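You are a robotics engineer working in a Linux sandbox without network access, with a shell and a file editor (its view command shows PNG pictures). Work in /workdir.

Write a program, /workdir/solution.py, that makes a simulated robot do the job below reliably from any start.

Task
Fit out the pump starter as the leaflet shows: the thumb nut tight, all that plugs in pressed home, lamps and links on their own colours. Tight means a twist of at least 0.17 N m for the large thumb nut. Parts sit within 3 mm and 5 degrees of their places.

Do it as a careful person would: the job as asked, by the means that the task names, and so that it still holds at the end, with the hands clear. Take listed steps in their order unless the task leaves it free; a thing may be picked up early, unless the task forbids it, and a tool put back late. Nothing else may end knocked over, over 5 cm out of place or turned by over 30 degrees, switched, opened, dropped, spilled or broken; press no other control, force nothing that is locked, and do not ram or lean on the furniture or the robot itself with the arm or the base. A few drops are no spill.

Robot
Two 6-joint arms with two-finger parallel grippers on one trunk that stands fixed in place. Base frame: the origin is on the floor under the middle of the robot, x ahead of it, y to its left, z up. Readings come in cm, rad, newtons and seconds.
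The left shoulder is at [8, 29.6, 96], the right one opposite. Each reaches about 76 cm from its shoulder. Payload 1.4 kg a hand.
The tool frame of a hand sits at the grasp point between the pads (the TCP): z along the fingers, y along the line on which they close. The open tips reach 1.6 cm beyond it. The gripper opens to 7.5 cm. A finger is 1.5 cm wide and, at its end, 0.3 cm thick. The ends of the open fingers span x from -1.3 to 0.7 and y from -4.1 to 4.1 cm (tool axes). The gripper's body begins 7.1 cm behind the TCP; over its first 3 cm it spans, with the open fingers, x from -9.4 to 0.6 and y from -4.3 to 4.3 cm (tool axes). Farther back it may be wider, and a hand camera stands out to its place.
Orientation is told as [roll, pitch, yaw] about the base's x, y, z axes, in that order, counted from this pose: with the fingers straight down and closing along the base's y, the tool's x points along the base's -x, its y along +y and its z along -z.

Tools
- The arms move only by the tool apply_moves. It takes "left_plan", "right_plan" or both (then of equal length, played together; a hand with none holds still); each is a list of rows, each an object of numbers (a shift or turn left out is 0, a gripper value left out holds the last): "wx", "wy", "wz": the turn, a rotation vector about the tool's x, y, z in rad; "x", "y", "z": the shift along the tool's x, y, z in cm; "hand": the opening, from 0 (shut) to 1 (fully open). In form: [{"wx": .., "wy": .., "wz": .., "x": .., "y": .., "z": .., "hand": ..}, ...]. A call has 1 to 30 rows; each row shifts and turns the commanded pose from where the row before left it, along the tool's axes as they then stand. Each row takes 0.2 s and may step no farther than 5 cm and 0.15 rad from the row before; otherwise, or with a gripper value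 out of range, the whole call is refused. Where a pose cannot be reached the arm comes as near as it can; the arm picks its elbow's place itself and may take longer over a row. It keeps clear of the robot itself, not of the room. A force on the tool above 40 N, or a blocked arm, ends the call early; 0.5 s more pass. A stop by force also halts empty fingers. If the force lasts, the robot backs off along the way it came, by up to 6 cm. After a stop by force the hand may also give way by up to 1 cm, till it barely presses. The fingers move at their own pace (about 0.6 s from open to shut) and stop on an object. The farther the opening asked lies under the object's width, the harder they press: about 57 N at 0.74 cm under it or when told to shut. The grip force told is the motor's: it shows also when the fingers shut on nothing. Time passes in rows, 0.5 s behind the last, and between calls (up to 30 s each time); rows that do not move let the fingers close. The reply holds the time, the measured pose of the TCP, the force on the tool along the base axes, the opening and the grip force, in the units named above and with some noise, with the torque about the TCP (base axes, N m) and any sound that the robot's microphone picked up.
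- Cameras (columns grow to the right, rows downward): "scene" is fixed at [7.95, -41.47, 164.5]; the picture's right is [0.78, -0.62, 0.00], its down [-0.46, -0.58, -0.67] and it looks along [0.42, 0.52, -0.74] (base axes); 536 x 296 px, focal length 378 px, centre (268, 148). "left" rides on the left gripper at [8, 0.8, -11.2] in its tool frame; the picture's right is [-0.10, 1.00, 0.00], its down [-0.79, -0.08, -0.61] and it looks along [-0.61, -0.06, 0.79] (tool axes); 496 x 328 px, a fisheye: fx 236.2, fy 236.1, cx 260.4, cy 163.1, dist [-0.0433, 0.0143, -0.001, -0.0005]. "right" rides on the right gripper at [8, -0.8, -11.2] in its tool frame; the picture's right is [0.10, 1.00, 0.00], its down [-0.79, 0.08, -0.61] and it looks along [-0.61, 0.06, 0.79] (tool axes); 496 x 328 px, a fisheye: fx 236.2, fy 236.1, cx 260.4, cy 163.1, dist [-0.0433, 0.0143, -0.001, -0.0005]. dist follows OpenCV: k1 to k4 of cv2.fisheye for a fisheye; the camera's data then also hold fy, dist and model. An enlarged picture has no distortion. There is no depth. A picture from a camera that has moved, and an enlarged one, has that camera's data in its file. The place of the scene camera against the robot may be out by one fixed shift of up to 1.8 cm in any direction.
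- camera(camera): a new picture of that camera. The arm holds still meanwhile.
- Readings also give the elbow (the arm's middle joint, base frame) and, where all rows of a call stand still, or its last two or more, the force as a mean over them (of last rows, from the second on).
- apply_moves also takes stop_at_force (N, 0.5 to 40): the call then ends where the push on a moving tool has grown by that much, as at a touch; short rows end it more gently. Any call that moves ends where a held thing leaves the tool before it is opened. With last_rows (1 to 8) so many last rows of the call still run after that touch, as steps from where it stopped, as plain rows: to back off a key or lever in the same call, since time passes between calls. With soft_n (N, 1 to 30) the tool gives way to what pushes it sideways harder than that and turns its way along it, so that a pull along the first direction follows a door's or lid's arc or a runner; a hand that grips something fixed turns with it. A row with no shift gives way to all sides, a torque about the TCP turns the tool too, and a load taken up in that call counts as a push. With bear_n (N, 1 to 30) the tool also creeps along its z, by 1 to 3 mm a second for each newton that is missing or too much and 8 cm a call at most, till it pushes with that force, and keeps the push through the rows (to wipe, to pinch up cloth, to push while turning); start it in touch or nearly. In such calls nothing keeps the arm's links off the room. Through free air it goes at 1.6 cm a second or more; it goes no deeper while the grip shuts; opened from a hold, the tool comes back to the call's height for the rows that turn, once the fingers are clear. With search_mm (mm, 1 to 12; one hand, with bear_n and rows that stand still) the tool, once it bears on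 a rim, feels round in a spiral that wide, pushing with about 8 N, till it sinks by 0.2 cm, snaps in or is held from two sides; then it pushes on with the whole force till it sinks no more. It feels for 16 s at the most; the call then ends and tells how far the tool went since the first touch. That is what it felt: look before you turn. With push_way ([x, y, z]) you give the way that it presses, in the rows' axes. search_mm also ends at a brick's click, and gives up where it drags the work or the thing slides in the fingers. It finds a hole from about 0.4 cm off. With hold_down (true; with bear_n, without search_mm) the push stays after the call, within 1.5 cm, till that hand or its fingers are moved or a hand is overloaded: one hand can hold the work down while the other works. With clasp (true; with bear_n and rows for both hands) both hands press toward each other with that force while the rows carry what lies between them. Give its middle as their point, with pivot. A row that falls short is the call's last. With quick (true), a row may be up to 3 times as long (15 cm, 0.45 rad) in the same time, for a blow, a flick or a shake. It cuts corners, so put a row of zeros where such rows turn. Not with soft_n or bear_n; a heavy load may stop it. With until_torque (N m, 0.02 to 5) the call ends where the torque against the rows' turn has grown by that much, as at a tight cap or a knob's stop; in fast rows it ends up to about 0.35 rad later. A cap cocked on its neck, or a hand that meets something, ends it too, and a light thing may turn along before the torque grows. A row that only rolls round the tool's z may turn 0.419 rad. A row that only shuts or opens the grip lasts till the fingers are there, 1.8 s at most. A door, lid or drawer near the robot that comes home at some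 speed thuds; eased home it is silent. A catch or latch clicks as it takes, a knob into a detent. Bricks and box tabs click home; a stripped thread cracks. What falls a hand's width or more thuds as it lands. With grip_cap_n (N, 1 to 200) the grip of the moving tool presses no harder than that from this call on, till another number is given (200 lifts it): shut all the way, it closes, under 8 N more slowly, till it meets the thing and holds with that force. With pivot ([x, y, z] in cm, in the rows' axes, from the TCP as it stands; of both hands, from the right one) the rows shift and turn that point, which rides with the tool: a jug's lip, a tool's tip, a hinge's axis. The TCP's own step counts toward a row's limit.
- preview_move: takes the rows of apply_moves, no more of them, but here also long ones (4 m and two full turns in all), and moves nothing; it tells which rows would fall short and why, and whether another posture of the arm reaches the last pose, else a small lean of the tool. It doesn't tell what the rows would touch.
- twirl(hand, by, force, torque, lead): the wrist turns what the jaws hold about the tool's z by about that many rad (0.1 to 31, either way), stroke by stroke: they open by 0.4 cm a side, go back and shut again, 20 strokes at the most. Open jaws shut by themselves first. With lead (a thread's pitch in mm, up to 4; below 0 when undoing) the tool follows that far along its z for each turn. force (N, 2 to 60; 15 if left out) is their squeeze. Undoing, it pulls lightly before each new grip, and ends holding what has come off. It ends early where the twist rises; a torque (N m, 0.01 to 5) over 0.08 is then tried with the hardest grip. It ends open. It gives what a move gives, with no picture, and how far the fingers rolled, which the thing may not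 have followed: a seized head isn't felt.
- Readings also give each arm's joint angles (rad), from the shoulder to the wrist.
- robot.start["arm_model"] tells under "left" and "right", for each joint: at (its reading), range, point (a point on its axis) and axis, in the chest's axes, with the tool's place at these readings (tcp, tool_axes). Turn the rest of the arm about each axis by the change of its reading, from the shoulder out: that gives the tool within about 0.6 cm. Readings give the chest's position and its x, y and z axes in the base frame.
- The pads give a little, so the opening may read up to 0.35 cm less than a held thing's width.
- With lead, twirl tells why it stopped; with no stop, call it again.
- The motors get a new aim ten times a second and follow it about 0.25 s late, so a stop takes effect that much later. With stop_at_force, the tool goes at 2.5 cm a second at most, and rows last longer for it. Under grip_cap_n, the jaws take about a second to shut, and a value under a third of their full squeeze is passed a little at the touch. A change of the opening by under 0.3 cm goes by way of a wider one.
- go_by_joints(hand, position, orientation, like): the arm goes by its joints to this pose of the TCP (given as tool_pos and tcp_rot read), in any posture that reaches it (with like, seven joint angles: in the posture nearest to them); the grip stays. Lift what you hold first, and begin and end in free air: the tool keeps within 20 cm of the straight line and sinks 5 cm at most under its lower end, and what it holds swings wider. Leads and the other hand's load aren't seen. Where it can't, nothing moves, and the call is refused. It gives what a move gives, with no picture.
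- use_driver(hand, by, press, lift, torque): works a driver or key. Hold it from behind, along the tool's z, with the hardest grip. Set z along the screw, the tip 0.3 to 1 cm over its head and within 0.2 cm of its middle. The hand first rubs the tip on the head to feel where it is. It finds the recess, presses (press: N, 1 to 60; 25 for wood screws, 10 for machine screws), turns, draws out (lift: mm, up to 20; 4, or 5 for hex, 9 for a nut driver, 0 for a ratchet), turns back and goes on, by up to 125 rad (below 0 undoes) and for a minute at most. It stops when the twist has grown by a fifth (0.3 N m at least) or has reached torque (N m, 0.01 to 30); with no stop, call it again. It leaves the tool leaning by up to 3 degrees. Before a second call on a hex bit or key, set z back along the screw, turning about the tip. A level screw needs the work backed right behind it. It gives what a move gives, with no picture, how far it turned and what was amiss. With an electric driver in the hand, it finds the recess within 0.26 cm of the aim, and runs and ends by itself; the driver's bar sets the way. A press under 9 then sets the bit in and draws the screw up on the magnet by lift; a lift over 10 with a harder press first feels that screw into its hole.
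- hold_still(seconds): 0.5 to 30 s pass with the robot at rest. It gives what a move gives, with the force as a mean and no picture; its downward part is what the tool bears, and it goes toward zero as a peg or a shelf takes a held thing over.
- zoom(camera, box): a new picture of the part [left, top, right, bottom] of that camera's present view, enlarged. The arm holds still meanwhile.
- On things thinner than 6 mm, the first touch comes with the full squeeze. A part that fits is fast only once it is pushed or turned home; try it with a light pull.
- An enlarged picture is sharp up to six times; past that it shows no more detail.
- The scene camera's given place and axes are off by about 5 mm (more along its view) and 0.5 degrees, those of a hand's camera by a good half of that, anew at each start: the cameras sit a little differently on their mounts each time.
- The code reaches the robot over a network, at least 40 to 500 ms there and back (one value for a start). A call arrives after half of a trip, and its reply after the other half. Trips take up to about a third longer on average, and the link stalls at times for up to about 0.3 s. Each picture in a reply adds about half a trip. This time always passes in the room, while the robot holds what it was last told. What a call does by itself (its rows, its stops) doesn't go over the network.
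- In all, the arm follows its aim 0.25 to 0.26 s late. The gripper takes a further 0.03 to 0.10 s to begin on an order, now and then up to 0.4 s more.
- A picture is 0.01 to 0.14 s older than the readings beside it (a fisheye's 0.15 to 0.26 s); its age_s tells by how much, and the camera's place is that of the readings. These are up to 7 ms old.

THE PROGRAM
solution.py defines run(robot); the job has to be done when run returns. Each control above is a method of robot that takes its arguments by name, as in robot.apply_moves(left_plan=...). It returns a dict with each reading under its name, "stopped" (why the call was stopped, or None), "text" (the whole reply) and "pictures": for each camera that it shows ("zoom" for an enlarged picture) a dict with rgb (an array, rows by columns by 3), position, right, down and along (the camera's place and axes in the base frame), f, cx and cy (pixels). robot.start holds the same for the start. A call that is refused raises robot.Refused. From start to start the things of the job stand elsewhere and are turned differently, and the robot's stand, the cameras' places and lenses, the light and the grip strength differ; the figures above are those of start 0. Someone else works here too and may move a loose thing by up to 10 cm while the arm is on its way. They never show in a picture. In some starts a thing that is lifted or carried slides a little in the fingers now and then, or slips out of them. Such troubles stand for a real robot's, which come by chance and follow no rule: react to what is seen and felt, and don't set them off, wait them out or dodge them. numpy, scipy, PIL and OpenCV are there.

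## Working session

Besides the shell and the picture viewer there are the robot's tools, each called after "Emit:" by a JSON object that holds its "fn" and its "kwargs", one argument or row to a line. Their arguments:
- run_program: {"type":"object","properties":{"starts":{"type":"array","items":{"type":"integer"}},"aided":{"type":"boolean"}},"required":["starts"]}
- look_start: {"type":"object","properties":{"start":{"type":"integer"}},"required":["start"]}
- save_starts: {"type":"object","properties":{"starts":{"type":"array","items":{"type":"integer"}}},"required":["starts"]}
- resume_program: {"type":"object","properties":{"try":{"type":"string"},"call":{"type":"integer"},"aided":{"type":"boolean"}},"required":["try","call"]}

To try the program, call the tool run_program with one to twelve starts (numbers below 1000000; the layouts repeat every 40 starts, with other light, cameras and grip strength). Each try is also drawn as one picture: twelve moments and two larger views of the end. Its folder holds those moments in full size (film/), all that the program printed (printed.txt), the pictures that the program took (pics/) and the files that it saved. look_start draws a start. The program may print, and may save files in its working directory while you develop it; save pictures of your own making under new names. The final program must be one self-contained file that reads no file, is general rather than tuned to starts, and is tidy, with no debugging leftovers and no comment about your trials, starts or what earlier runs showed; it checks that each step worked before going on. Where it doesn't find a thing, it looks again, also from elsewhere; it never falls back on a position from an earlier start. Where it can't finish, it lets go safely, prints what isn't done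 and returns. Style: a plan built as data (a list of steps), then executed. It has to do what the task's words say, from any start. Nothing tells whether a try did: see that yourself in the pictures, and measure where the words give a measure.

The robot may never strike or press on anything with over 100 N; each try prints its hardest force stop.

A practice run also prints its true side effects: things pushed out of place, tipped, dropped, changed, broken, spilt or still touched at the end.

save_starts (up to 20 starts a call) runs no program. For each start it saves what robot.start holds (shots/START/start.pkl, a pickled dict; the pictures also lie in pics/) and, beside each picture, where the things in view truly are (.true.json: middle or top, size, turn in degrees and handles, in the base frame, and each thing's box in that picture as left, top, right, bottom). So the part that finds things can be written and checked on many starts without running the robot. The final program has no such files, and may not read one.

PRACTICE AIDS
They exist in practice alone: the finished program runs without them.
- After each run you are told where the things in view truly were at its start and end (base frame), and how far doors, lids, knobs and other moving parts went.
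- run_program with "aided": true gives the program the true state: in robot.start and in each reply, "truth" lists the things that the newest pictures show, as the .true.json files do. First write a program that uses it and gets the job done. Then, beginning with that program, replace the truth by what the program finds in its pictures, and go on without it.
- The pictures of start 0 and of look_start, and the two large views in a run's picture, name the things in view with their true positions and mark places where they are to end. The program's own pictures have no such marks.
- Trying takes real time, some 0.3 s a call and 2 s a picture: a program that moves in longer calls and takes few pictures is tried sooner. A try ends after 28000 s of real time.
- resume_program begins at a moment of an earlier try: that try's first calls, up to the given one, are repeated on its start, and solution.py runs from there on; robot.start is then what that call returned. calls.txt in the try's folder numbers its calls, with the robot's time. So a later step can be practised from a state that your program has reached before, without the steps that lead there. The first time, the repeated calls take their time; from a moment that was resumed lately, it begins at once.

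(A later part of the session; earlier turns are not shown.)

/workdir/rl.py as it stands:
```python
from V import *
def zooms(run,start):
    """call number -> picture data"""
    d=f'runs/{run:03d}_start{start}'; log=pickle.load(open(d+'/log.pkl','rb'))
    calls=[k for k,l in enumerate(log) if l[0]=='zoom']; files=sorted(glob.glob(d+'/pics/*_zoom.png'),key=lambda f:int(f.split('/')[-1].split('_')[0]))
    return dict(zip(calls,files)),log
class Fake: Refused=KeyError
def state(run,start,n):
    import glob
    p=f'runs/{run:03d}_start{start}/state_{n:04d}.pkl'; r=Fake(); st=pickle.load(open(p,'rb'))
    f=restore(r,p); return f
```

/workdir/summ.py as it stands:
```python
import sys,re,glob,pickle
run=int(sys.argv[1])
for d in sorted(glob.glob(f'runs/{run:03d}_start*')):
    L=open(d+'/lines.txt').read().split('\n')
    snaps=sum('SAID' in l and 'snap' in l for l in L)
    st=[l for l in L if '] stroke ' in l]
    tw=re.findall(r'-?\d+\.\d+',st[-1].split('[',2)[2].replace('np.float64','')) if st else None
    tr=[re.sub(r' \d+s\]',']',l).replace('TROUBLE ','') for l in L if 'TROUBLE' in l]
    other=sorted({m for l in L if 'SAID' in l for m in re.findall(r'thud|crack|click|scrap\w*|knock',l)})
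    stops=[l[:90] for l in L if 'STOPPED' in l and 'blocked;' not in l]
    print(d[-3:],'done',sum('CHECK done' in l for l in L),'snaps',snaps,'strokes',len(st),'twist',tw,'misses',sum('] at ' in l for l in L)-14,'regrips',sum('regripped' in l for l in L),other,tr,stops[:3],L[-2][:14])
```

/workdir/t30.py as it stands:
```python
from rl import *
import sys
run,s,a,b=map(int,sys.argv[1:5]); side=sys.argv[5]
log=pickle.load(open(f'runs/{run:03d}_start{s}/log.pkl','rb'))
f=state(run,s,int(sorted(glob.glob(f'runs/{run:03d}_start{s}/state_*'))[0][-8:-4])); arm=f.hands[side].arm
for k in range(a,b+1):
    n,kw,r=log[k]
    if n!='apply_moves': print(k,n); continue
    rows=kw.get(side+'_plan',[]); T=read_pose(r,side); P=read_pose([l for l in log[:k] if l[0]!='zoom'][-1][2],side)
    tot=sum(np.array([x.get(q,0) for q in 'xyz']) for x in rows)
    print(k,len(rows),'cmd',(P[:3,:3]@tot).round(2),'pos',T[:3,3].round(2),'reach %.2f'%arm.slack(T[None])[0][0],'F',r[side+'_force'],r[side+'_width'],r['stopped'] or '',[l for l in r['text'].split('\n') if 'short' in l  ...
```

View /workdir/runs/035_start326/film.png

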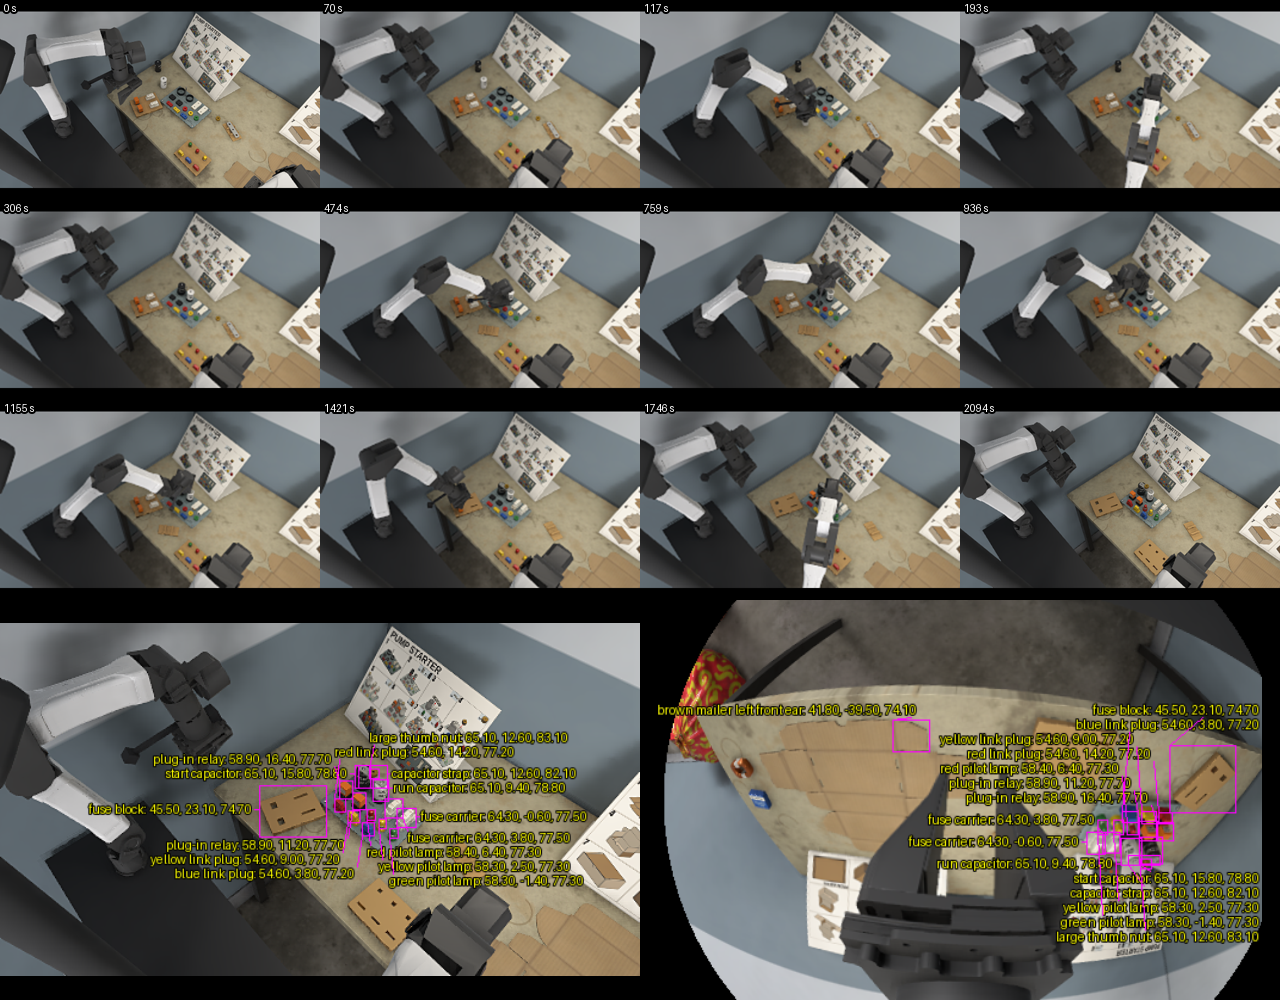

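Emit:
{"fn": "run_program", "kwargs": {
  "starts": [328,329,330,331,332,333,334,335]
}}

```text
start 328: the program ran to its end; ended at 1721 s after 1305 calls; force stops 0; side effects: none; picture: runs/036_start328/film.png
truly, at the start (base frame, cm): start capacitor middle [73.1, 35.9, 77.6], turned -82.0 degrees; run capacitor middle [63.3, 25.7, 77.6], turned -103.0 degrees; capacitor strap middle [68.0, -17.1, 76.0], turned -54.0 degrees; fuse carrier middle [53.0, 34.4, 76.5], turned -114.0 degrees; plug-in relay middle [45.9, 37.6, 76.7], turned -114.0 degrees; fuse carrier middle [50.7, 29.3, 76.5], turned -114.0 degrees; plug-in relay middle [43.6, 32.5, 76.7], turned -114.0 degrees; red pilot lamp middle [49.4, -6.9, 76.3], turned -88.0 degrees; red link plug middle [43.6, -11.7, 76.2], turned -88.0 degrees; yellow pilot lamp middle [49.6, -11.2, 76.3], turned -88.0 degrees; yellow link plug middle [43.2, -2.5, 76.2], turned -88.0 degrees; green pilot lamp middle [49.2, -2.5, 76.3], turned -88.0 degrees; blue link plug middle [43.4, -7.1, 76.2], turned -88.0 degrees; large thumb nut middle [55.5, -12.7, 74.7], turned -93.0 degrees; brown mailer left front ear middle [41.8, -39.5, 74.1], turned to -0.0 degrees (shut 90.0, open 0.0); brown mailer front wall middle [41.7, -51.0, 74.1], turned to 0.0 degrees (shut 90.0, open 0.0)
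truly, at the end (base frame, cm): start capacitor middle [65.1, 15.8, 78.8], turned -134.0 degrees; run capacitor middle [65.1, 9.4, 78.8], turned -129.0 degrees; capacitor strap middle [65.1, 12.6, 82.1], turned -88.0 degrees; fuse carrier middle [64.2, -0.6, 77.5], turned -90.0 degrees; plug-in relay middle [58.9, 16.4, 77.7], turned -90.0 degrees; fuse carrier middle [64.3, 3.8, 77.5], turned -90.0 degrees; plug-in relay middle [58.8, 11.2, 77.7], turned -90.0 degrees; red pilot lamp middle [58.3, 6.4, 77.3], turned -61.0 degrees; red link plug middle [54.6, 14.2, 77.2], turned -90.0 degrees; yellow pilot lamp middle [58.3, 2.5, 77.3], turned -69.0 degrees; yellow link plug middle [54.6, 9.0, 77.2], turned -90.0 degrees; green pilot lamp middle [58.3, -1.4, 77.3], turned -90.0 degrees; blue link plug middle [54.6, 3.8, 77.2], turned -90.0 degrees; large thumb nut middle [65.1, 12.6, 83.1], turned -100.0 degrees; brown mailer left front ear middle [41.8, -39.5, 74.1], turned to -0.0 degrees (shut 90.0, open 0.0); fuse block middle [48.3, 31.9, 74.7], turned -111.0 degrees
truly, parts that move: brown mailer left front ear turns from 90 (shut) to 0 (open) degrees: -0 at the start, -0 to -0 on the way, -0 at the end; brown mailer front wall turns from 90 (shut) to 0 (open) degrees: 0 at the start, 0 to 0 on the way, 0 at the end; brown mailer left inner wall turns from 90 (shut) to 0 (open) degrees: 0 at the start, 0 to 0 on the way, 0 at the end; brown mailer left wall top turns from 90 (shut) to 0 (open) degrees: 0 at the start, 0 to 0 on the way, 0 at the end
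thumb nut: it is not where it was

start 329: the program ran to its end; ended at 1792 s after 1286 calls; force stops 1, the hardest at 40 N; side effects: none; picture: runs/036_start329/film.png
truly, at the start (base frame, cm): start capacitor middle [64.8, 36.2, 77.6], turned -55.0 degrees; run capacitor middle [67.8, 29.5, 77.6], turned -110.0 degrees; capacitor strap middle [66.9, -15.4, 76.0], turned -125.0 degrees; fuse carrier middle [51.3, 29.5, 76.5], turned -62.0 degrees; plug-in relay middle [44.4, 25.8, 76.7], turned -62.0 degrees; fuse carrier middle [53.9, 24.5, 76.5], turned -62.0 degrees; plug-in relay middle [47.0, 20.9, 76.7], turned -62.0 degrees; red pilot lamp middle [44.8, -14.8, 76.3], turned -93.0 degrees; red link plug middle [38.5, -19.0, 76.2], turned -93.0 degrees; yellow pilot lamp middle [44.5, -19.2, 76.3], turned -93.0 degrees; yellow link plug middle [39.0, -9.9, 76.2], turned -93.0 degrees; green pilot lamp middle [45.0, -10.4, 76.3], turned -93.0 degrees; blue link plug middle [38.8, -14.5, 76.2], turned -93.0 degrees; large thumb nut middle [55.1, -12.2, 74.7], turned -121.0 degrees; brown mailer left front ear middle [41.8, -39.5, 74.1], turned to -0.0 degrees (shut 90.0, open 0.0); brown mailer front wall middle [41.7, -51.0, 74.1], turned to 0.0 degrees (shut 90.0, open 0.0)
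truly, at the end (base frame, cm): start capacitor middle [65.1, 15.8, 78.8], turned -112.0 degrees; run capacitor middle [65.1, 9.4, 78.8], turned 88.0 degrees; capacitor strap middle [65.1, 12.6, 82.1], turned -89.0 degrees; fuse carrier middle [64.3, -0.6, 77.5], turned -90.0 degrees; plug-in relay middle [58.8, 16.4, 77.7], turned -90.0 degrees; fuse carrier middle [64.3, 3.8, 77.5], turned -90.0 degrees; plug-in relay middle [58.9, 11.2, 77.7], turned -90.0 degrees; red pilot lamp middle [58.3, 6.4, 77.3], turned -65.0 degrees; red link plug middle [54.6, 14.2, 77.2], turned -90.0 degrees; yellow pilot lamp middle [58.3, 2.5, 77.3], turned -130.0 degrees; yellow link plug middle [54.6, 9.0, 77.2], turned -90.0 degrees; green pilot lamp middle [58.3, -1.4, 77.3], turned -130.0 degrees; blue link plug middle [54.6, 3.8, 77.2], turned -90.0 degrees; large thumb nut middle [65.1, 12.6, 83.1], turned -121.0 degrees; brown mailer left front ear middle [41.8, -39.5, 74.1], turned to -0.0 degrees (shut 90.0, open 0.0); fuse block middle [49.4, 25.3, 74.7], turned -62.0 degrees
truly, parts that move: brown mailer left front ear turns from 90 (shut) to 0 (open) degrees: -0 at the start, -0 to -0 on the way, -0 at the end; brown mailer front wall turns from 90 (shut) to 0 (open) degrees: 0 at the start, 0 to 0 on the way, 0 at the end; brown mailer left inner wall turns from 90 (shut) to 0 (open) degrees: 0 at the start, 0 to 0 on the way, 0 at the end

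start 330: the program ran to its end; ended at 1769 s after 1363 calls; force stops 0; side effects: none; picture: runs/036_start330/film.png
truly, at the start (base frame, cm): start capacitor middle [64.7, 37.8, 77.6], turned -88.0 degrees; run capacitor middle [65.7, 31.9, 77.6], turned -104.0 degrees; capacitor strap middle [66.8, -16.9, 76.0], turned -101.0 degrees; fuse carrier middle [55.7, 32.0, 76.5], turned -109.0 degrees; plug-in relay middle [48.3, 34.6, 76.7], turned -109.0 degrees; fuse carrier middle [53.9, 26.8, 76.5], turned -109.0 degrees; plug-in relay middle [46.5, 29.3, 76.7], turned -109.0 degrees; red pilot lamp middle [47.9, -14.9, 76.3], turned -113.0 degrees; red link plug middle [40.6, -16.7, 76.2], turned -113.0 degrees; yellow pilot lamp middle [46.2, -18.9, 76.3], turned -113.0 degrees; yellow link plug middle [44.2, -8.3, 76.2], turned -113.0 degrees; green pilot lamp middle [49.7, -10.8, 76.3], turned -113.0 degrees; blue link plug middle [42.4, -12.5, 76.2], turned -113.0 degrees; large thumb nut middle [58.3, -9.8, 74.7], turned -83.0 degrees; fuse block middle [51.4, 30.6, 74.7], turned -109.0 degrees; lamp block middle [45.2, -13.7, 74.7], turned -113.0 degrees
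truly, at the end (base frame, cm): start capacitor middle [65.0, 15.8, 78.8], turned -138.0 degrees; run capacitor middle [65.1, 9.4, 78.8], turned -174.0 degrees; capacitor strap middle [65.1, 12.6, 82.1], turned -88.0 degrees; fuse carrier middle [64.3, -0.5, 77.5], turned -90.0 degrees; plug-in relay middle [58.9, 16.4, 77.7], turned -90.0 degrees; fuse carrier middle [64.3, 3.8, 77.5], turned -90.0 degrees; plug-in relay middle [58.8, 11.2, 77.8], turned -90.0 degrees; red pilot lamp middle [58.3, 6.4, 77.3], turned -90.0 degrees; red link plug middle [54.6, 14.2, 77.2], turned -90.0 degrees; yellow pilot lamp middle [58.3, 2.5, 77.3], turned -140.0 degrees; yellow link plug middle [54.6, 9.0, 77.2], turned -90.0 degrees; green pilot lamp middle [58.3, -1.4, 77.3], turned -131.0 degrees; blue link plug middle [54.6, 3.8, 77.2], turned -90.0 degrees; large thumb nut middle [65.1, 12.6, 83.1], turned -77.0 degrees; brown mailer left front ear middle [41.8, -39.5, 74.1], turned to -0.0 degrees (shut 90.0, open 0.0); fuse block middle [51.4, 30.6, 74.7], turned -109.0 degrees
truly, parts that move: brown mailer left front ear turns from 90 (shut) to 0 (open) degrees: -0 at the start, -0 to -0 on the way, -0 at the end; brown mailer left inner wall turns from 90 (shut) to 0 (open) degrees: 0 at the start, 0 to 0 on the way, 0 at the end
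strap rest: the fingers do not get round it

start 331: the program ran to its end; ended at 1840 s after 1422 calls; force stops 0; side effects: none; picture: runs/036_start331/film.png
truly, at the start (base frame, cm): start capacitor middle [75.8, 34.4, 77.6], turned -54.0 degrees; run capacitor middle [69.1, 24.8, 77.6], turned -85.0 degrees; capacitor strap middle [67.9, -13.7, 76.0], turned -90.0 degrees; fuse carrier middle [54.5, 37.9, 76.5], turned -93.0 degrees; plug-in relay middle [46.7, 38.3, 76.7], turned -93.0 degrees; fuse carrier middle [54.2, 32.3, 76.5], turned -93.0 degrees; plug-in relay middle [46.4, 32.7, 76.7], turned -93.0 degrees; red pilot lamp middle [47.0, -16.5, 76.3], turned -76.0 degrees; red link plug middle [42.3, -22.4, 76.2], turned -76.0 degrees; yellow pilot lamp middle [48.1, -20.8, 76.3], turned -76.0 degrees; yellow link plug middle [40.1, -13.5, 76.2], turned -76.0 degrees; green pilot lamp middle [46.0, -12.3, 76.3], turned -76.0 degrees; blue link plug middle [41.2, -17.9, 76.2], turned -76.0 degrees; large thumb nut middle [55.4, -16.1, 74.7], turned -67.0 degrees; brown mailer left front ear middle [41.8, -39.5, 74.1], turned to -0.0 degrees (shut 90.0, open 0.0); brown mailer front wall middle [41.7, -51.0, 74.1], turned to 0.0 degrees (shut 90.0, open 0.0)
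truly, at the end (base frame, cm): start capacitor middle [65.1, 15.8, 78.8], turned -103.0 degrees; run capacitor middle [65.1, 9.4, 78.8], turned -118.0 degrees; capacitor strap middle [65.1, 12.6, 82.1], turned -89.0 degrees; fuse carrier middle [64.3, -0.6, 77.5], turned -90.0 degrees; plug-in relay middle [58.9, 16.4, 77.7], turned -90.0 degrees; fuse carrier middle [64.3, 3.8, 77.5], turned -90.0 degrees; plug-in relay middle [58.9, 11.2, 77.7], turned -90.0 degrees; red pilot lamp middle [58.3, 6.4, 77.3], turned -40.0 degrees; red link plug middle [54.6, 14.2, 77.2], turned -90.0 degrees; yellow pilot lamp middle [58.3, 2.5, 77.3], turned -109.0 degrees; yellow link plug middle [54.6, 9.0, 77.2], turned -90.0 degrees; green pilot lamp middle [58.3, -1.4, 77.3], turned -111.0 degrees; blue link plug middle [54.6, 3.8, 77.2], turned -90.0 degrees; large thumb nut middle [65.1, 12.6, 83.1], turned -52.0 degrees; brown mailer left front ear middle [41.8, -39.5, 74.1], turned to -0.0 degrees (shut 90.0, open 0.0); lamp block middle [44.2, -17.3, 74.7], turned -78.0 degrees
truly, parts that move: brown mailer left front ear turns from 90 (shut) to 0 (open) degrees: -0 at the start, -0 to -0 on the way, -0 at the end; brown mailer front wall turns from 90 (shut) to 0 (open) degrees: 0 at the start, 0 to 0 on the way, 0 at the end; brown mailer left inner wall turns from 90 (shut) to 0 (open) degrees: 0 at the start, 0 to 0 on the way, 0 at the end

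start 332: the program ran to its end; ended at 1741 s after 1380 calls; force stops 0; side effects: none; picture: runs/036_start332/film.png
truly, at the start (base frame, cm): start capacitor middle [63.0, 34.2, 77.6], turned -64.0 degrees; run capacitor middle [70.4, 20.8, 77.6], turned -103.0 degrees; capacitor strap middle [67.2, -18.0, 76.0], turned -104.0 degrees; fuse carrier middle [51.1, 28.4, 76.5], turned -120.0 degrees; plug-in relay middle [44.4, 32.3, 76.7], turned -120.0 degrees; fuse carrier middle [48.3, 23.6, 76.5], turned -120.0 degrees; plug-in relay middle [41.5, 27.5, 76.7], turned -120.0 degrees; red pilot lamp middle [51.6, -17.8, 76.3], turned -82.0 degrees; red link plug middle [46.2, -23.2, 76.2], turned -82.0 degrees; yellow pilot lamp middle [52.2, -22.1, 76.3], turned -82.0 degrees; yellow link plug middle [45.0, -14.0, 76.2], turned -82.0 degrees; green pilot lamp middle [50.9, -13.4, 76.3], turned -82.0 degrees; blue link plug middle [45.6, -18.6, 76.2], turned -82.0 degrees; large thumb nut middle [60.5, -13.4, 74.7], turned -96.0 degrees; brown mailer left front ear middle [41.8, -39.5, 74.1], turned to -0.0 degrees (shut 90.0, open 0.0); fuse block middle [46.6, 27.8, 74.7], turned -120.0 degrees
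truly, at the end (base frame, cm): start capacitor middle [65.0, 15.8, 78.8], turned -111.0 degrees; run capacitor middle [65.1, 9.4, 78.8], turned -125.0 degrees; capacitor strap middle [65.1, 12.6, 82.1], turned -88.0 degrees; fuse carrier middle [64.3, -0.5, 77.6], turned -90.0 degrees; plug-in relay middle [58.9, 16.4, 77.7], turned -90.0 degrees; fuse carrier middle [64.3, 3.9, 77.5], turned -90.0 degrees; plug-in relay middle [58.8, 11.2, 77.7], turned -90.0 degrees; red pilot lamp middle [58.3, 6.4, 77.3], turned -50.0 degrees; red link plug middle [54.6, 14.2, 77.2], turned -90.0 degrees; yellow pilot lamp middle [58.3, 2.5, 77.3], turned -100.0 degrees; yellow link plug middle [54.6, 9.0, 77.2], turned -90.0 degrees; green pilot lamp middle [58.3, -1.4, 77.3], turned -89.0 degrees; blue link plug middle [54.6, 3.8, 77.2], turned -90.0 degrees; large thumb nut middle [65.1, 12.6, 83.1], turned -120.0 degrees; brown mailer left front ear middle [41.8, -39.5, 74.1], turned to -0.0 degrees (shut 90.0, open 0.0); fuse block middle [46.6, 27.8, 74.7], turned -120.0 degrees
truly, parts that move: brown mailer left front ear turns from 90 (shut) to 0 (open) degrees: -0 at the start, -0 to -0 on the way, -0 at the end; brown mailer left inner wall turns from 90 (shut) to 0 (open) degrees: 0 at the start, 0 to 0 on the way, 0 at the end

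start 333: the program ran to its end; ended at 2246 s after 1302 calls; force stops 0; side effects: none; picture: runs/036_start333/film.png
truly, at the start (base frame, cm): start capacitor middle [66.1, 35.6, 77.6], turned -58.0 degrees; run capacitor middle [71.2, 24.7, 77.6], turned -91.0 degrees; capacitor strap middle [66.2, -12.5, 76.0], turned -114.0 degrees; fuse carrier middle [54.3, 33.4, 76.5], turned -112.0 degrees; plug-in relay middle [47.1, 36.3, 76.7], turned -112.0 degrees; fuse carrier middle [52.2, 28.2, 76.5], turned -112.0 degrees; plug-in relay middle [45.0, 31.2, 76.7], turned -112.0 degrees; red pilot lamp middle [47.6, -9.4, 76.3], turned -87.0 degrees; red link plug middle [41.9, -14.4, 76.2], turned -87.0 degrees; yellow pilot lamp middle [47.9, -13.8, 76.3], turned -87.0 degrees; yellow link plug middle [41.4, -5.2, 76.2], turned -87.0 degrees; green pilot lamp middle [47.4, -5.0, 76.3], turned -87.0 degrees; blue link plug middle [41.6, -9.8, 76.2], turned -87.0 degrees; large thumb nut middle [57.8, -10.7, 74.7], turned -99.0 degrees; brown mailer left front ear middle [41.8, -39.5, 74.1], turned to -0.0 degrees (shut 90.0, open 0.0); brown mailer front wall middle [41.7, -51.0, 74.1], turned to 0.0 degrees (shut 90.0, open 0.0)
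truly, at the end (base frame, cm): start capacitor middle [65.1, 15.8, 78.8], turned -97.0 degrees; run capacitor middle [65.1, 9.4, 78.8], turned -125.0 degrees; capacitor strap middle [65.1, 12.6, 82.1], turned -88.0 degrees; fuse carrier middle [64.3, -0.6, 77.5], turned -90.0 degrees; plug-in relay middle [58.9, 16.4, 77.7], turned -90.0 degrees; fuse carrier middle [64.3, 3.8, 77.5], turned -90.0 degrees; plug-in relay middle [58.9, 11.2, 77.7], turned -90.0 degrees; red pilot lamp middle [58.3, 6.4, 77.3], turned -49.0 degrees; red link plug middle [54.6, 14.2, 77.2], turned -90.0 degrees; yellow pilot lamp middle [58.3, 2.5, 77.3], turned -50.0 degrees; yellow link plug middle [54.6, 9.0, 77.2], turned -90.0 degrees; green pilot lamp middle [58.3, -1.4, 77.3], turned -111.0 degrees; blue link plug middle [54.6, 3.8, 77.2], turned -90.0 degrees; large thumb nut middle [65.1, 12.6, 83.1], turned -79.0 degrees; brown mailer left front ear middle [41.8, -39.5, 74.1], turned to -0.0 degrees (shut 90.0, open 0.0); fuse block middle [50.0, 32.2, 74.7], turned -112.0 degrees
truly, parts that move: brown mailer left front ear turns from 90 (shut) to 0 (open) degrees: -0 at the start, -0 to -0 on the way, -0 at the end; brown mailer front wall turns from 90 (shut) to 0 (open) degrees: 0 at the start, 0 to 0 on the way, 0 at the end; brown mailer left inner wall turns from 90 (shut) to 0 (open) degrees: 0 at the start, 0 to 0 on the way, 0 at the end

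start 334: the program ran to its end; ended at 1855 s after 1283 calls; force stops 1, the hardest at 40 N; side effects: none; picture: runs/036_start334/film.png
truly, at the start (base frame, cm): start capacitor middle [64.4, 35.7, 77.6], turned -77.0 degrees; run capacitor middle [67.2, 21.9, 77.6], turned -81.0 degrees; capacitor strap middle [69.4, -18.4, 76.0], turned -86.0 degrees; fuse carrier middle [55.8, 30.3, 76.5], turned -86.0 degrees; plug-in relay middle [48.0, 29.7, 76.7], turned -86.0 degrees; fuse carrier middle [56.2, 24.7, 76.5], turned -86.0 degrees; plug-in relay middle [48.4, 24.1, 76.7], turned -86.0 degrees; red pilot lamp middle [50.2, -18.2, 76.3], turned -110.0 degrees; red link plug middle [43.0, -20.5, 76.2], turned -110.0 degrees; yellow pilot lamp middle [48.7, -22.4, 76.3], turned -110.0 degrees; yellow link plug middle [46.1, -11.9, 76.2], turned -110.0 degrees; green pilot lamp middle [51.7, -14.1, 76.3], turned -110.0 degrees; blue link plug middle [44.6, -16.2, 76.2], turned -110.0 degrees; large thumb nut middle [67.1, -7.1, 74.7], turned -75.0 degrees; brown mailer left front ear middle [41.8, -39.5, 74.1], turned to -0.0 degrees (shut 90.0, open 0.0); brown mailer front wall middle [41.7, -51.0, 74.1], turned to 0.0 degrees (shut 90.0, open 0.0)
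truly, at the end (base frame, cm): start capacitor middle [65.0, 15.8, 78.8], turned -136.0 degrees; run capacitor middle [65.1, 9.4, 78.8], turned -171.0 degrees; capacitor strap middle [65.1, 12.6, 82.1], turned -88.0 degrees; fuse carrier middle [64.3, -0.6, 77.5], turned -90.0 degrees; plug-in relay middle [58.9, 16.4, 77.7], turned -90.0 degrees; fuse carrier middle [64.3, 3.8, 77.5], turned -90.0 degrees; plug-in relay middle [58.9, 11.2, 77.7], turned -90.0 degrees; red pilot lamp middle [58.3, 6.4, 77.3], turned -140.0 degrees; red link plug middle [54.6, 14.2, 77.2], turned -90.0 degrees; yellow pilot lamp middle [58.3, 2.5, 77.3], turned -141.0 degrees; yellow link plug middle [54.6, 9.0, 77.2], turned -90.0 degrees; green pilot lamp middle [58.3, -1.4, 77.3], turned -80.0 degrees; blue link plug middle [54.6, 3.8, 77.2], turned -90.0 degrees; large thumb nut middle [65.1, 12.6, 83.1], turned -79.0 degrees; brown mailer left front ear middle [41.8, -39.5, 74.1], turned to -0.0 degrees (shut 90.0, open 0.0); brown mailer left inner wall middle [50.5, -31.6, 74.1], turned to 0.0 degrees (shut 90.0, open 0.0)
truly, parts that move: brown mailer left front ear turns from 90 (shut) to 0 (open) degrees: -0 at the start, -0 to -0 on the way, -0 at the end; brown mailer front wall turns from 90 (shut) to 0 (open) degrees: 0 at the start, 0 to 0 on the way, 0 at the end; brown mailer left inner wall turns from 90 (shut) to 0 (open) degrees: 0 at the start, 0 to 0 on the way, 0 at the end
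thumb nut: it is not where it was

start 335: the program ran to its end; ended at 2009 s after 1345 calls; force stops 0; side effects: none; picture: runs/036_start335/film.png
truly, at the start (base frame, cm): start capacitor middle [65.0, 35.0, 77.6], turned -90.0 degrees; run capacitor middle [66.7, 26.6, 77.6], turned -100.0 degrees; capacitor strap middle [64.8, -15.2, 76.0], turned -83.0 degrees; fuse carrier middle [57.1, 30.5, 76.5], turned -98.0 degrees; plug-in relay middle [49.3, 31.5, 76.7], turned -98.0 degrees; fuse carrier middle [56.3, 24.9, 76.5], turned -98.0 degrees; plug-in relay middle [48.6, 25.9, 76.7], turned -98.0 degrees; red pilot lamp middle [47.2, -9.2, 76.3], turned -86.0 degrees; red link plug middle [41.6, -14.2, 76.2], turned -86.0 degrees; yellow pilot lamp middle [47.6, -13.6, 76.3], turned -86.0 degrees; yellow link plug middle [40.9, -5.0, 76.2], turned -86.0 degrees; green pilot lamp middle [46.9, -4.8, 76.3], turned -86.0 degrees; blue link plug middle [41.2, -9.6, 76.2], turned -86.0 degrees; large thumb nut middle [53.9, -11.1, 74.7], turned -82.0 degrees; brown mailer left front ear middle [41.8, -39.5, 74.1], turned to -0.0 degrees (shut 90.0, open 0.0); brown mailer front wall middle [41.7, -51.0, 74.1], turned to 0.0 degrees (shut 90.0, open 0.0)
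truly, at the end (base frame, cm): start capacitor middle [65.1, 15.8, 78.8], turned -132.0 degrees; run capacitor middle [65.1, 9.4, 78.8], turned -82.0 degrees; capacitor strap middle [65.1, 12.6, 82.1], turned -90.0 degrees; fuse carrier middle [64.3, -0.6, 77.5], turned -90.0 degrees; plug-in relay middle [58.9, 16.4, 77.7], turned -90.0 degrees; fuse carrier middle [64.3, 3.8, 77.5], turned -90.0 degrees; plug-in relay middle [58.9, 11.2, 77.7], turned -90.0 degrees; red pilot lamp middle [58.3, 6.4, 77.3], turned -60.0 degrees; red link plug middle [54.6, 14.2, 77.2], turned -90.0 degrees; yellow pilot lamp middle [58.3, 2.5, 77.3], turned -69.0 degrees; yellow link plug middle [54.6, 9.0, 77.2], turned -90.0 degrees; green pilot lamp middle [58.3, -1.4, 77.3], turned -112.0 degrees; blue link plug middle [54.6, 3.8, 77.2], turned -90.0 degrees; large thumb nut middle [65.1, 12.6, 83.1], turned -51.0 degrees; brown mailer left front ear middle [41.8, -39.5, 74.1], turned to -0.0 degrees (shut 90.0, open 0.0); brown mailer left inner wall middle [50.5, -31.6, 74.1], turned to 0.0 degrees (shut 90.0, open 0.0)
truly, parts that move: brown mailer left front ear turns from 90 (shut) to 0 (open) degrees: -0 at the start, -0 to -0 on the way, -0 at the end; brown mailer front wall turns from 90 (shut) to 0 (open) degrees: 0 at the start, 0 to 0 on the way, 0 at the end; brown mailer left inner wall turns from 90 (shut) to 0 (open) degrees: 0 at the start, 0 to 0 on the way, 0 at the end
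```

```bash
cd /workdir && python summ.py 36
```

```text
328 done 16 snaps 10 strokes 24 twist ['0.2', '0.35', '0.41'] misses 0 regrips 0 [] ['[318] thumb nut it is not where it was'] [] [1304 1758s] p
329 done 16 snaps 10 strokes 25 twist ['0.35', '0.46', '0.42'] misses 0 regrips 0 [] [] ['[400 562s] STOPPED stopped in row 1 (left hand): the force on the tool passed its limit at'] [1285 1662s] p
330 done 16 snaps 10 strokes 24 twist ['0.16', '0.35', '0.68'] misses 3 regrips 0 [] ['[228] strap rest the fingers do not get round it'] [] [1362 1839s] p
331 done 16 snaps 10 strokes 25 twist ['0.44', '0.38', '0.41'] misses 5 regrips 0 [] [] [] [1421 1802s] p
332 done 16 snaps 10 strokes 25 twist ['0.37', '0.39', '0.49'] misses 3 regrips 0 [] [] [] [1379 1752s] p
333 done 16 snaps 10 strokes 25 twist ['0.41', '0.51', '0.66'] misses 1 regrips 0 [] [] [] [1301 1992s] p
334 done 16 snaps 10 strokes 25 twist ['0.54', '0.35', '0.43'] misses 3 regrips 0 [] ['[311] thumb nut it is not where it was'] ['[1049 1473s] STOPPED stopped in row 1 (right hand): the force on the tool passed its limit'] [1282 1770s] p
335 done 16 snaps 10 strokes 27 twist ['0.59', '0.51', '0.35'] misses 2 regrips 0 [] [] [] [1344 1998s] p
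```

```bash
cd /workdir && W=200 ./L 36 329 . | awk -F'[][]' '$2>=385 && $2<=410' | head -20; OMP_NUM_THREADS=1 timeout 100 python t30.py 36 329 394 404 left | cut -c1-330; echo; W=200 ./L 36 334 . | awk -F'[][]' '$2>=1035 && $2<=1060' | head -30; OMP_NUM_THREADS=1 timeout 100 python t30.py 36 334 1043 1053 right | cut -c1-330
```

```text
[388] lifted [-.062 .141 2.618 .002 .003 .001]
[390] grip thumb nut .83 79 False [.001 -.048 -.025 .001 -. .]
[390] CHECK held 390
[390] placing True 2.126 1
[390] path left 3 1.08
[393] track left board .81 290 [-.048 .145 .033 -.006 -.003 -.007]
[393] grip thumb nut .84 31 False [-.004 -. -.001 -. . -.]
[398] track left board .81 376 [.041 -.002 -.029 -.001 -.005 -.001]
[399] grip thumb nut .84 80 False [.014 .003 .001 -.002 .007 .002]
[400] STOPPED stopped in row 1 (left hand): the force on the tool passed its limit at 40 N (the readings are from after the stop); the commanded pose is now the measured one
[400] SAID ['stopped in row 1 (left hand): the force on the tool passed its limit at 40 N (the readings are from after the stop); the commanded pose is now the measured one']
[400] lined up [-.191 -.105 -.537 -.003 .017 -.003]
[404] lowered [-.179 -.234 1.112 -.005 .014 -.004]
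[405] press 1.5 [-.255 -.158 .672 -.007 .015 -.004] [3.8 -1.6 .8] [-.03, -.01, -.01]
[406] press 3 [-.226 -.142 .536 -.004 .011 -.006] [3. -1.6 3.6] [-.02, .06, -.02]
[407] press 5 [-.266 -.137 .437 -.005 .012 -.008] [-3.4 1.1 4.5] [-.03, -.04, -.05]
[410] track left board .83 396 [-.004 -.114 -.014 -.001 -.004 -.003]
[410] grip thumb nut .95 35 False [.006 . .003 . -. -.]
[410] at [-.216 -.105 .643 -.004 .007 -.006] False
394 2 cmd [ 0.34  0.31 -1.72] pos [64.58 12.25 86.22] reach 3.51 F [-3.6, 1.6, 0.3] 2.27  []
395 1 cmd [-0.06  0.02 -0.25] pos [64.65 12.23 86.14] reach 3.57 F [2.1, -1.3, 1.5] 2.27  []
396 1 cmd [-0.1   0.03 -0.2 ] pos [64.41 12.31 85.64] reach 3.72 F [1.9, -1.0, 0.8] 2.27  []
397 hold_still
398 zoom
399 zoom
400 1 cmd [ 0.04 -0.02 -0.06] pos [64.28 12.19 84.99] reach 3.94 F [-0.1, 0.0, -0.5] 2.27 stopped in row 1 (left hand): the force on the tool passed its limit at 40 N (the readings are from after the stop); the commanded pose is now the measured one []
401 1 cmd [ 0.07 -0.03  0.41] pos [64.28 12.11 85.02] reach 3.92 F [3.9, -1.7, 1.3] 2.27  []
402 1 cmd [ 0.07 -0.03  0.41] pos [64.28 12.13 85.  ] reach 3.90 F [0.1, 0.1, -2.3] 2.27  []
403 1 cmd [ 0.07 -0.03  0.41] pos [64.28 12.13 85.04] reach 3.94 F [0.5, 0.4, -3.2] 2.27  []
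404 1 cmd [ 0.07 -0.03  0.41] pos [64.26 12.1  85.49] reach 3.92 F [-3.8, 1.3, -1.3] 2.27  []

[1037] track right lamp block .93 160 [.235 -.096 -.01 -.001 .004 .021]
[1037] track right board .91 141 [.109 -.036 -.056 -. -.002 -.003]
[1037] track right strap rest .97 38 [-.033 -.035 .087 .006 -.015 .]
[1037] track right fuse block .83 20 [-.111 -.011 .03 .014 -.005 -.005]
[1037] measure red lamp 1.0 26 False [-.034 .045 -. -. -. .001]
[1037] taking red lamp 1.44 right 1 1.0 [49.767 -18.905 77.847 -1.023 2.169 .424]
[1042] track right lamp block .82 193 [-.039 -.023 -.01 -. .008 -.003]
[1042] measure red lamp .92 61 False [-.032 -.077 .026 .001 -.001 -.002]
[1046] track right lamp block .83 190 [.012 .027 .005 -.001 .004 .]
[1046] measure red lamp .82 55 False [-.013 -.023 .017 -. -.002 .003]
[1048] settled [-.088 -.008 -.017 -. -.001 -.003]
[1049] STOPPED stopped in row 1 (right hand): the force on the tool passed its limit at 40 N (the readings are from after the stop); the commanded pose is now the measured one
[1049] SAID ['stopped in row 1 (right hand): the force on the tool passed its limit at 40 N (the readings are from after the stop); the commanded pose is now the measured one']
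[1049] closed 1.47 1.54 59.0 [.27 .167 .449 .009 -.01 .005]
[1053] lifted [-.187 -.021 2.893 .004 -.002 .001]
[1055] grip red lamp .88 134 False [.067 .038 .147 .004 .001 -.006]
[1055] CHECK held 1055
[1055] placing True .785 1
[1055] path right 3 1.05
[1058] track right board .88 559 [-.019 -.03 -.053 .004 .001 .001]
[1058] grip red lamp .9 47 False [.001 . .002 -. . -.]
1043 3 cmd [ 0.09 -0.1  -1.59] pos [ 50.27 -18.49  79.26] reach 19.48 F [-0.6, 0.5, 1.4] 2.78  []
1044 1 cmd [-0.1  -0.02 -0.38] pos [ 50.3  -18.49  79.01] reach 19.68 F [-1.3, 0.2, 1.1] 2.78  []
1045 hold_still
1046 zoom
1047 1 cmd [-0.12 -0.01 -0.65] pos [ 50.06 -18.56  78.18] reach 19.90 F [-3.7, -0.6, 0.8] 2.78  []
1048 1 cmd [0.05 0.03 0.02] pos [ 50.06 -18.52  78.2 ] reach 19.88 F [-1.5, -0.9, 0.6] 2.78  []
1049 1 cmd [0. 0. 0.] pos [ 50.32 -18.35  78.66] reach 19.77 F [-0.3, 0.0, -0.1] 1.47 stopped in row 1 (right hand): the force on the tool passed its limit at 40 N (the readings are from after the stop); the commanded pose is now the measured one []
1050 1 cmd [0.17 0.02 0.44] pos [ 50.33 -18.42  78.67] reach 19.78 F [0.1, 0.2, -1.5] 1.46  []
1051 1 cmd [0.17 0.02 0.44] pos [ 50.35 -18.31  78.71] reach 19.82 F [3.7, 0.0, -3.3] 1.46  []
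1052 1 cmd [0.17 0.02 0.44] pos [ 50.4  -18.32  79.01] reach 19.82 F [1.9, 0.8, -1.5] 1.46  []
1053 6 cmd [-0.31 -0.22  2.21] pos [ 49.87 -18.57  81.11] reach 19.73 F [0.0, 0.1, -1.9] 1.46  []
```

```bash
cd /workdir && W=170 ./L 36 328 . | awk -F'[][]' '$2>=300 && $2<=335' | head -30; echo;  W=170 ./L 36 330 . | awk -F'[][]' '$2>=205 && $2<=240' | head -30
```

```text
[302] track left board .87 280 [-.05 .005 .082 -.001 .003 -.001]
[302] grip strap .87 101 False [.003 .001 -.001 .001 -. .]
[302] at [-.042 .041 .132 .005 .002 .] False
[309] track left board .88 458 [-.043 -.122 .102 -.006 -.004 -.001]
[309] measure strap .95 165 False [-.033 .004 .071 .001 -.007 -.]
[309] confirm strap .948 [-.033 .004 .071 . . -.]
[309] CHECK done 309
[309] taking thumb nut 4.712 right 14 1.0 [55.794 -13.502 76.614 -.597 2.734 .105]
[309] path left 1 1.18
[310] path right 1 1.02
[314] track right board .9 140 [-.141 .024 -.123 -.001 . .002]
[314] track right lamp block .88 129 [.091 .054 .058 -.002 .006 -.001]
[314] track right thumb nut 1.0 42 [-.044 .107 .063 .002 -.005 -.002]
[314] taking thumb nut 4.707 right 14 1.0 [55.749 -13.397 76.614 -.595 2.735 .105]
[318] track right thumb nut .3 29 [1.103 -.332 .354 -. .005 -.003]
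[318] track right thumb nut .64 9 [-3.998 .363 -.858 -. -.002 .001]
[318] 
[318] TROUBLE thumb nut it is not where it was
[318] CHECK trouble 318
[320] taking thumb nut 4.883 right 14 1.0 [55.752 -13.033 76.614 .617 2.73 -.109]
[320] path right 1 .26
[324] track right thumb nut .43 18 [.126 .682 -.032 -.002 .001 -.]
[324] track right thumb nut .36 15 [-.179 -.031 -.062 . . -.]
[324] search right thumb nut [(1.21, .84, 27, [63.4, -19.6, 74.4]), (.7, .38, 8, [60.0, -37.7, 74.4]), (.68, .62, 18, [54.2, -29.6, 74.4]), (.61, .52, 12, [65.8, -39.8, 7
[324] taking thumb nut 5.214 right 14 1.0 [62.741 -19.656 76.522 -.233 2.609 .062]
[324] path right 1 .43
[328] track right thumb nut .95 41 [.201 -.234 .075 .002 -.004 -.001]
[333] track right thumb nut .94 108 [-.134 -.015 .006 -.006 .001 -.005]

[208] track left board .82 273 [.06 -.019 .097 -.002 -.001 .001]
[208] measure start capacitor .79 77 False [-.014 -.012 .036 -.015 -.006 -.]
[208] confirm start capacitor .786 [-.014 -.012 .036 . . -.]
[208] CHECK done 208
[208] taking strap rest 9.125 right 54 1.0 [65.284 -16.454 77.277 .216 2.523 -.068]
[208] path left 1 1.12
[209] path right 1 1.18
[213] track right strap rest .87 112 [-.165 .74 .234 -.001 -.006 -.005]
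[213] track right thumb nut .91 32 [-.27 .216 .103 . -.006 .001]
[213] taking strap rest 8.835 right 54 1.0 [64.621 -17.751 77.172 .214 2.436 -.078]
[218] track right strap rest .94 162 [.088 -.057 .152 .004 -.013 .025]
[224] track right strap rest .93 165 [.038 -.207 -.019 .006 -.007 -.002]
[228] settled [.235 .068 .412 .004 -.012 .001]
[228] 
[228] TROUBLE strap rest the fingers do not get round it
[228] CHECK trouble 228
[231] taking strap rest 11.824 right 54 1.0 [65.213 -16.389 77.277 .193 2.524 -.061]
[231] path right 1 .37
[235] track right strap rest .93 116 [-.055 .157 .09 -.01 -.005 -.014]
[235] track right thumb nut .97 36 [.044 -.01 .091 . -.001 -.003]
[235] taking strap rest 11.815 right 54 1.0 [64.697 -17.865 77.172 .204 2.436 -.074]
```

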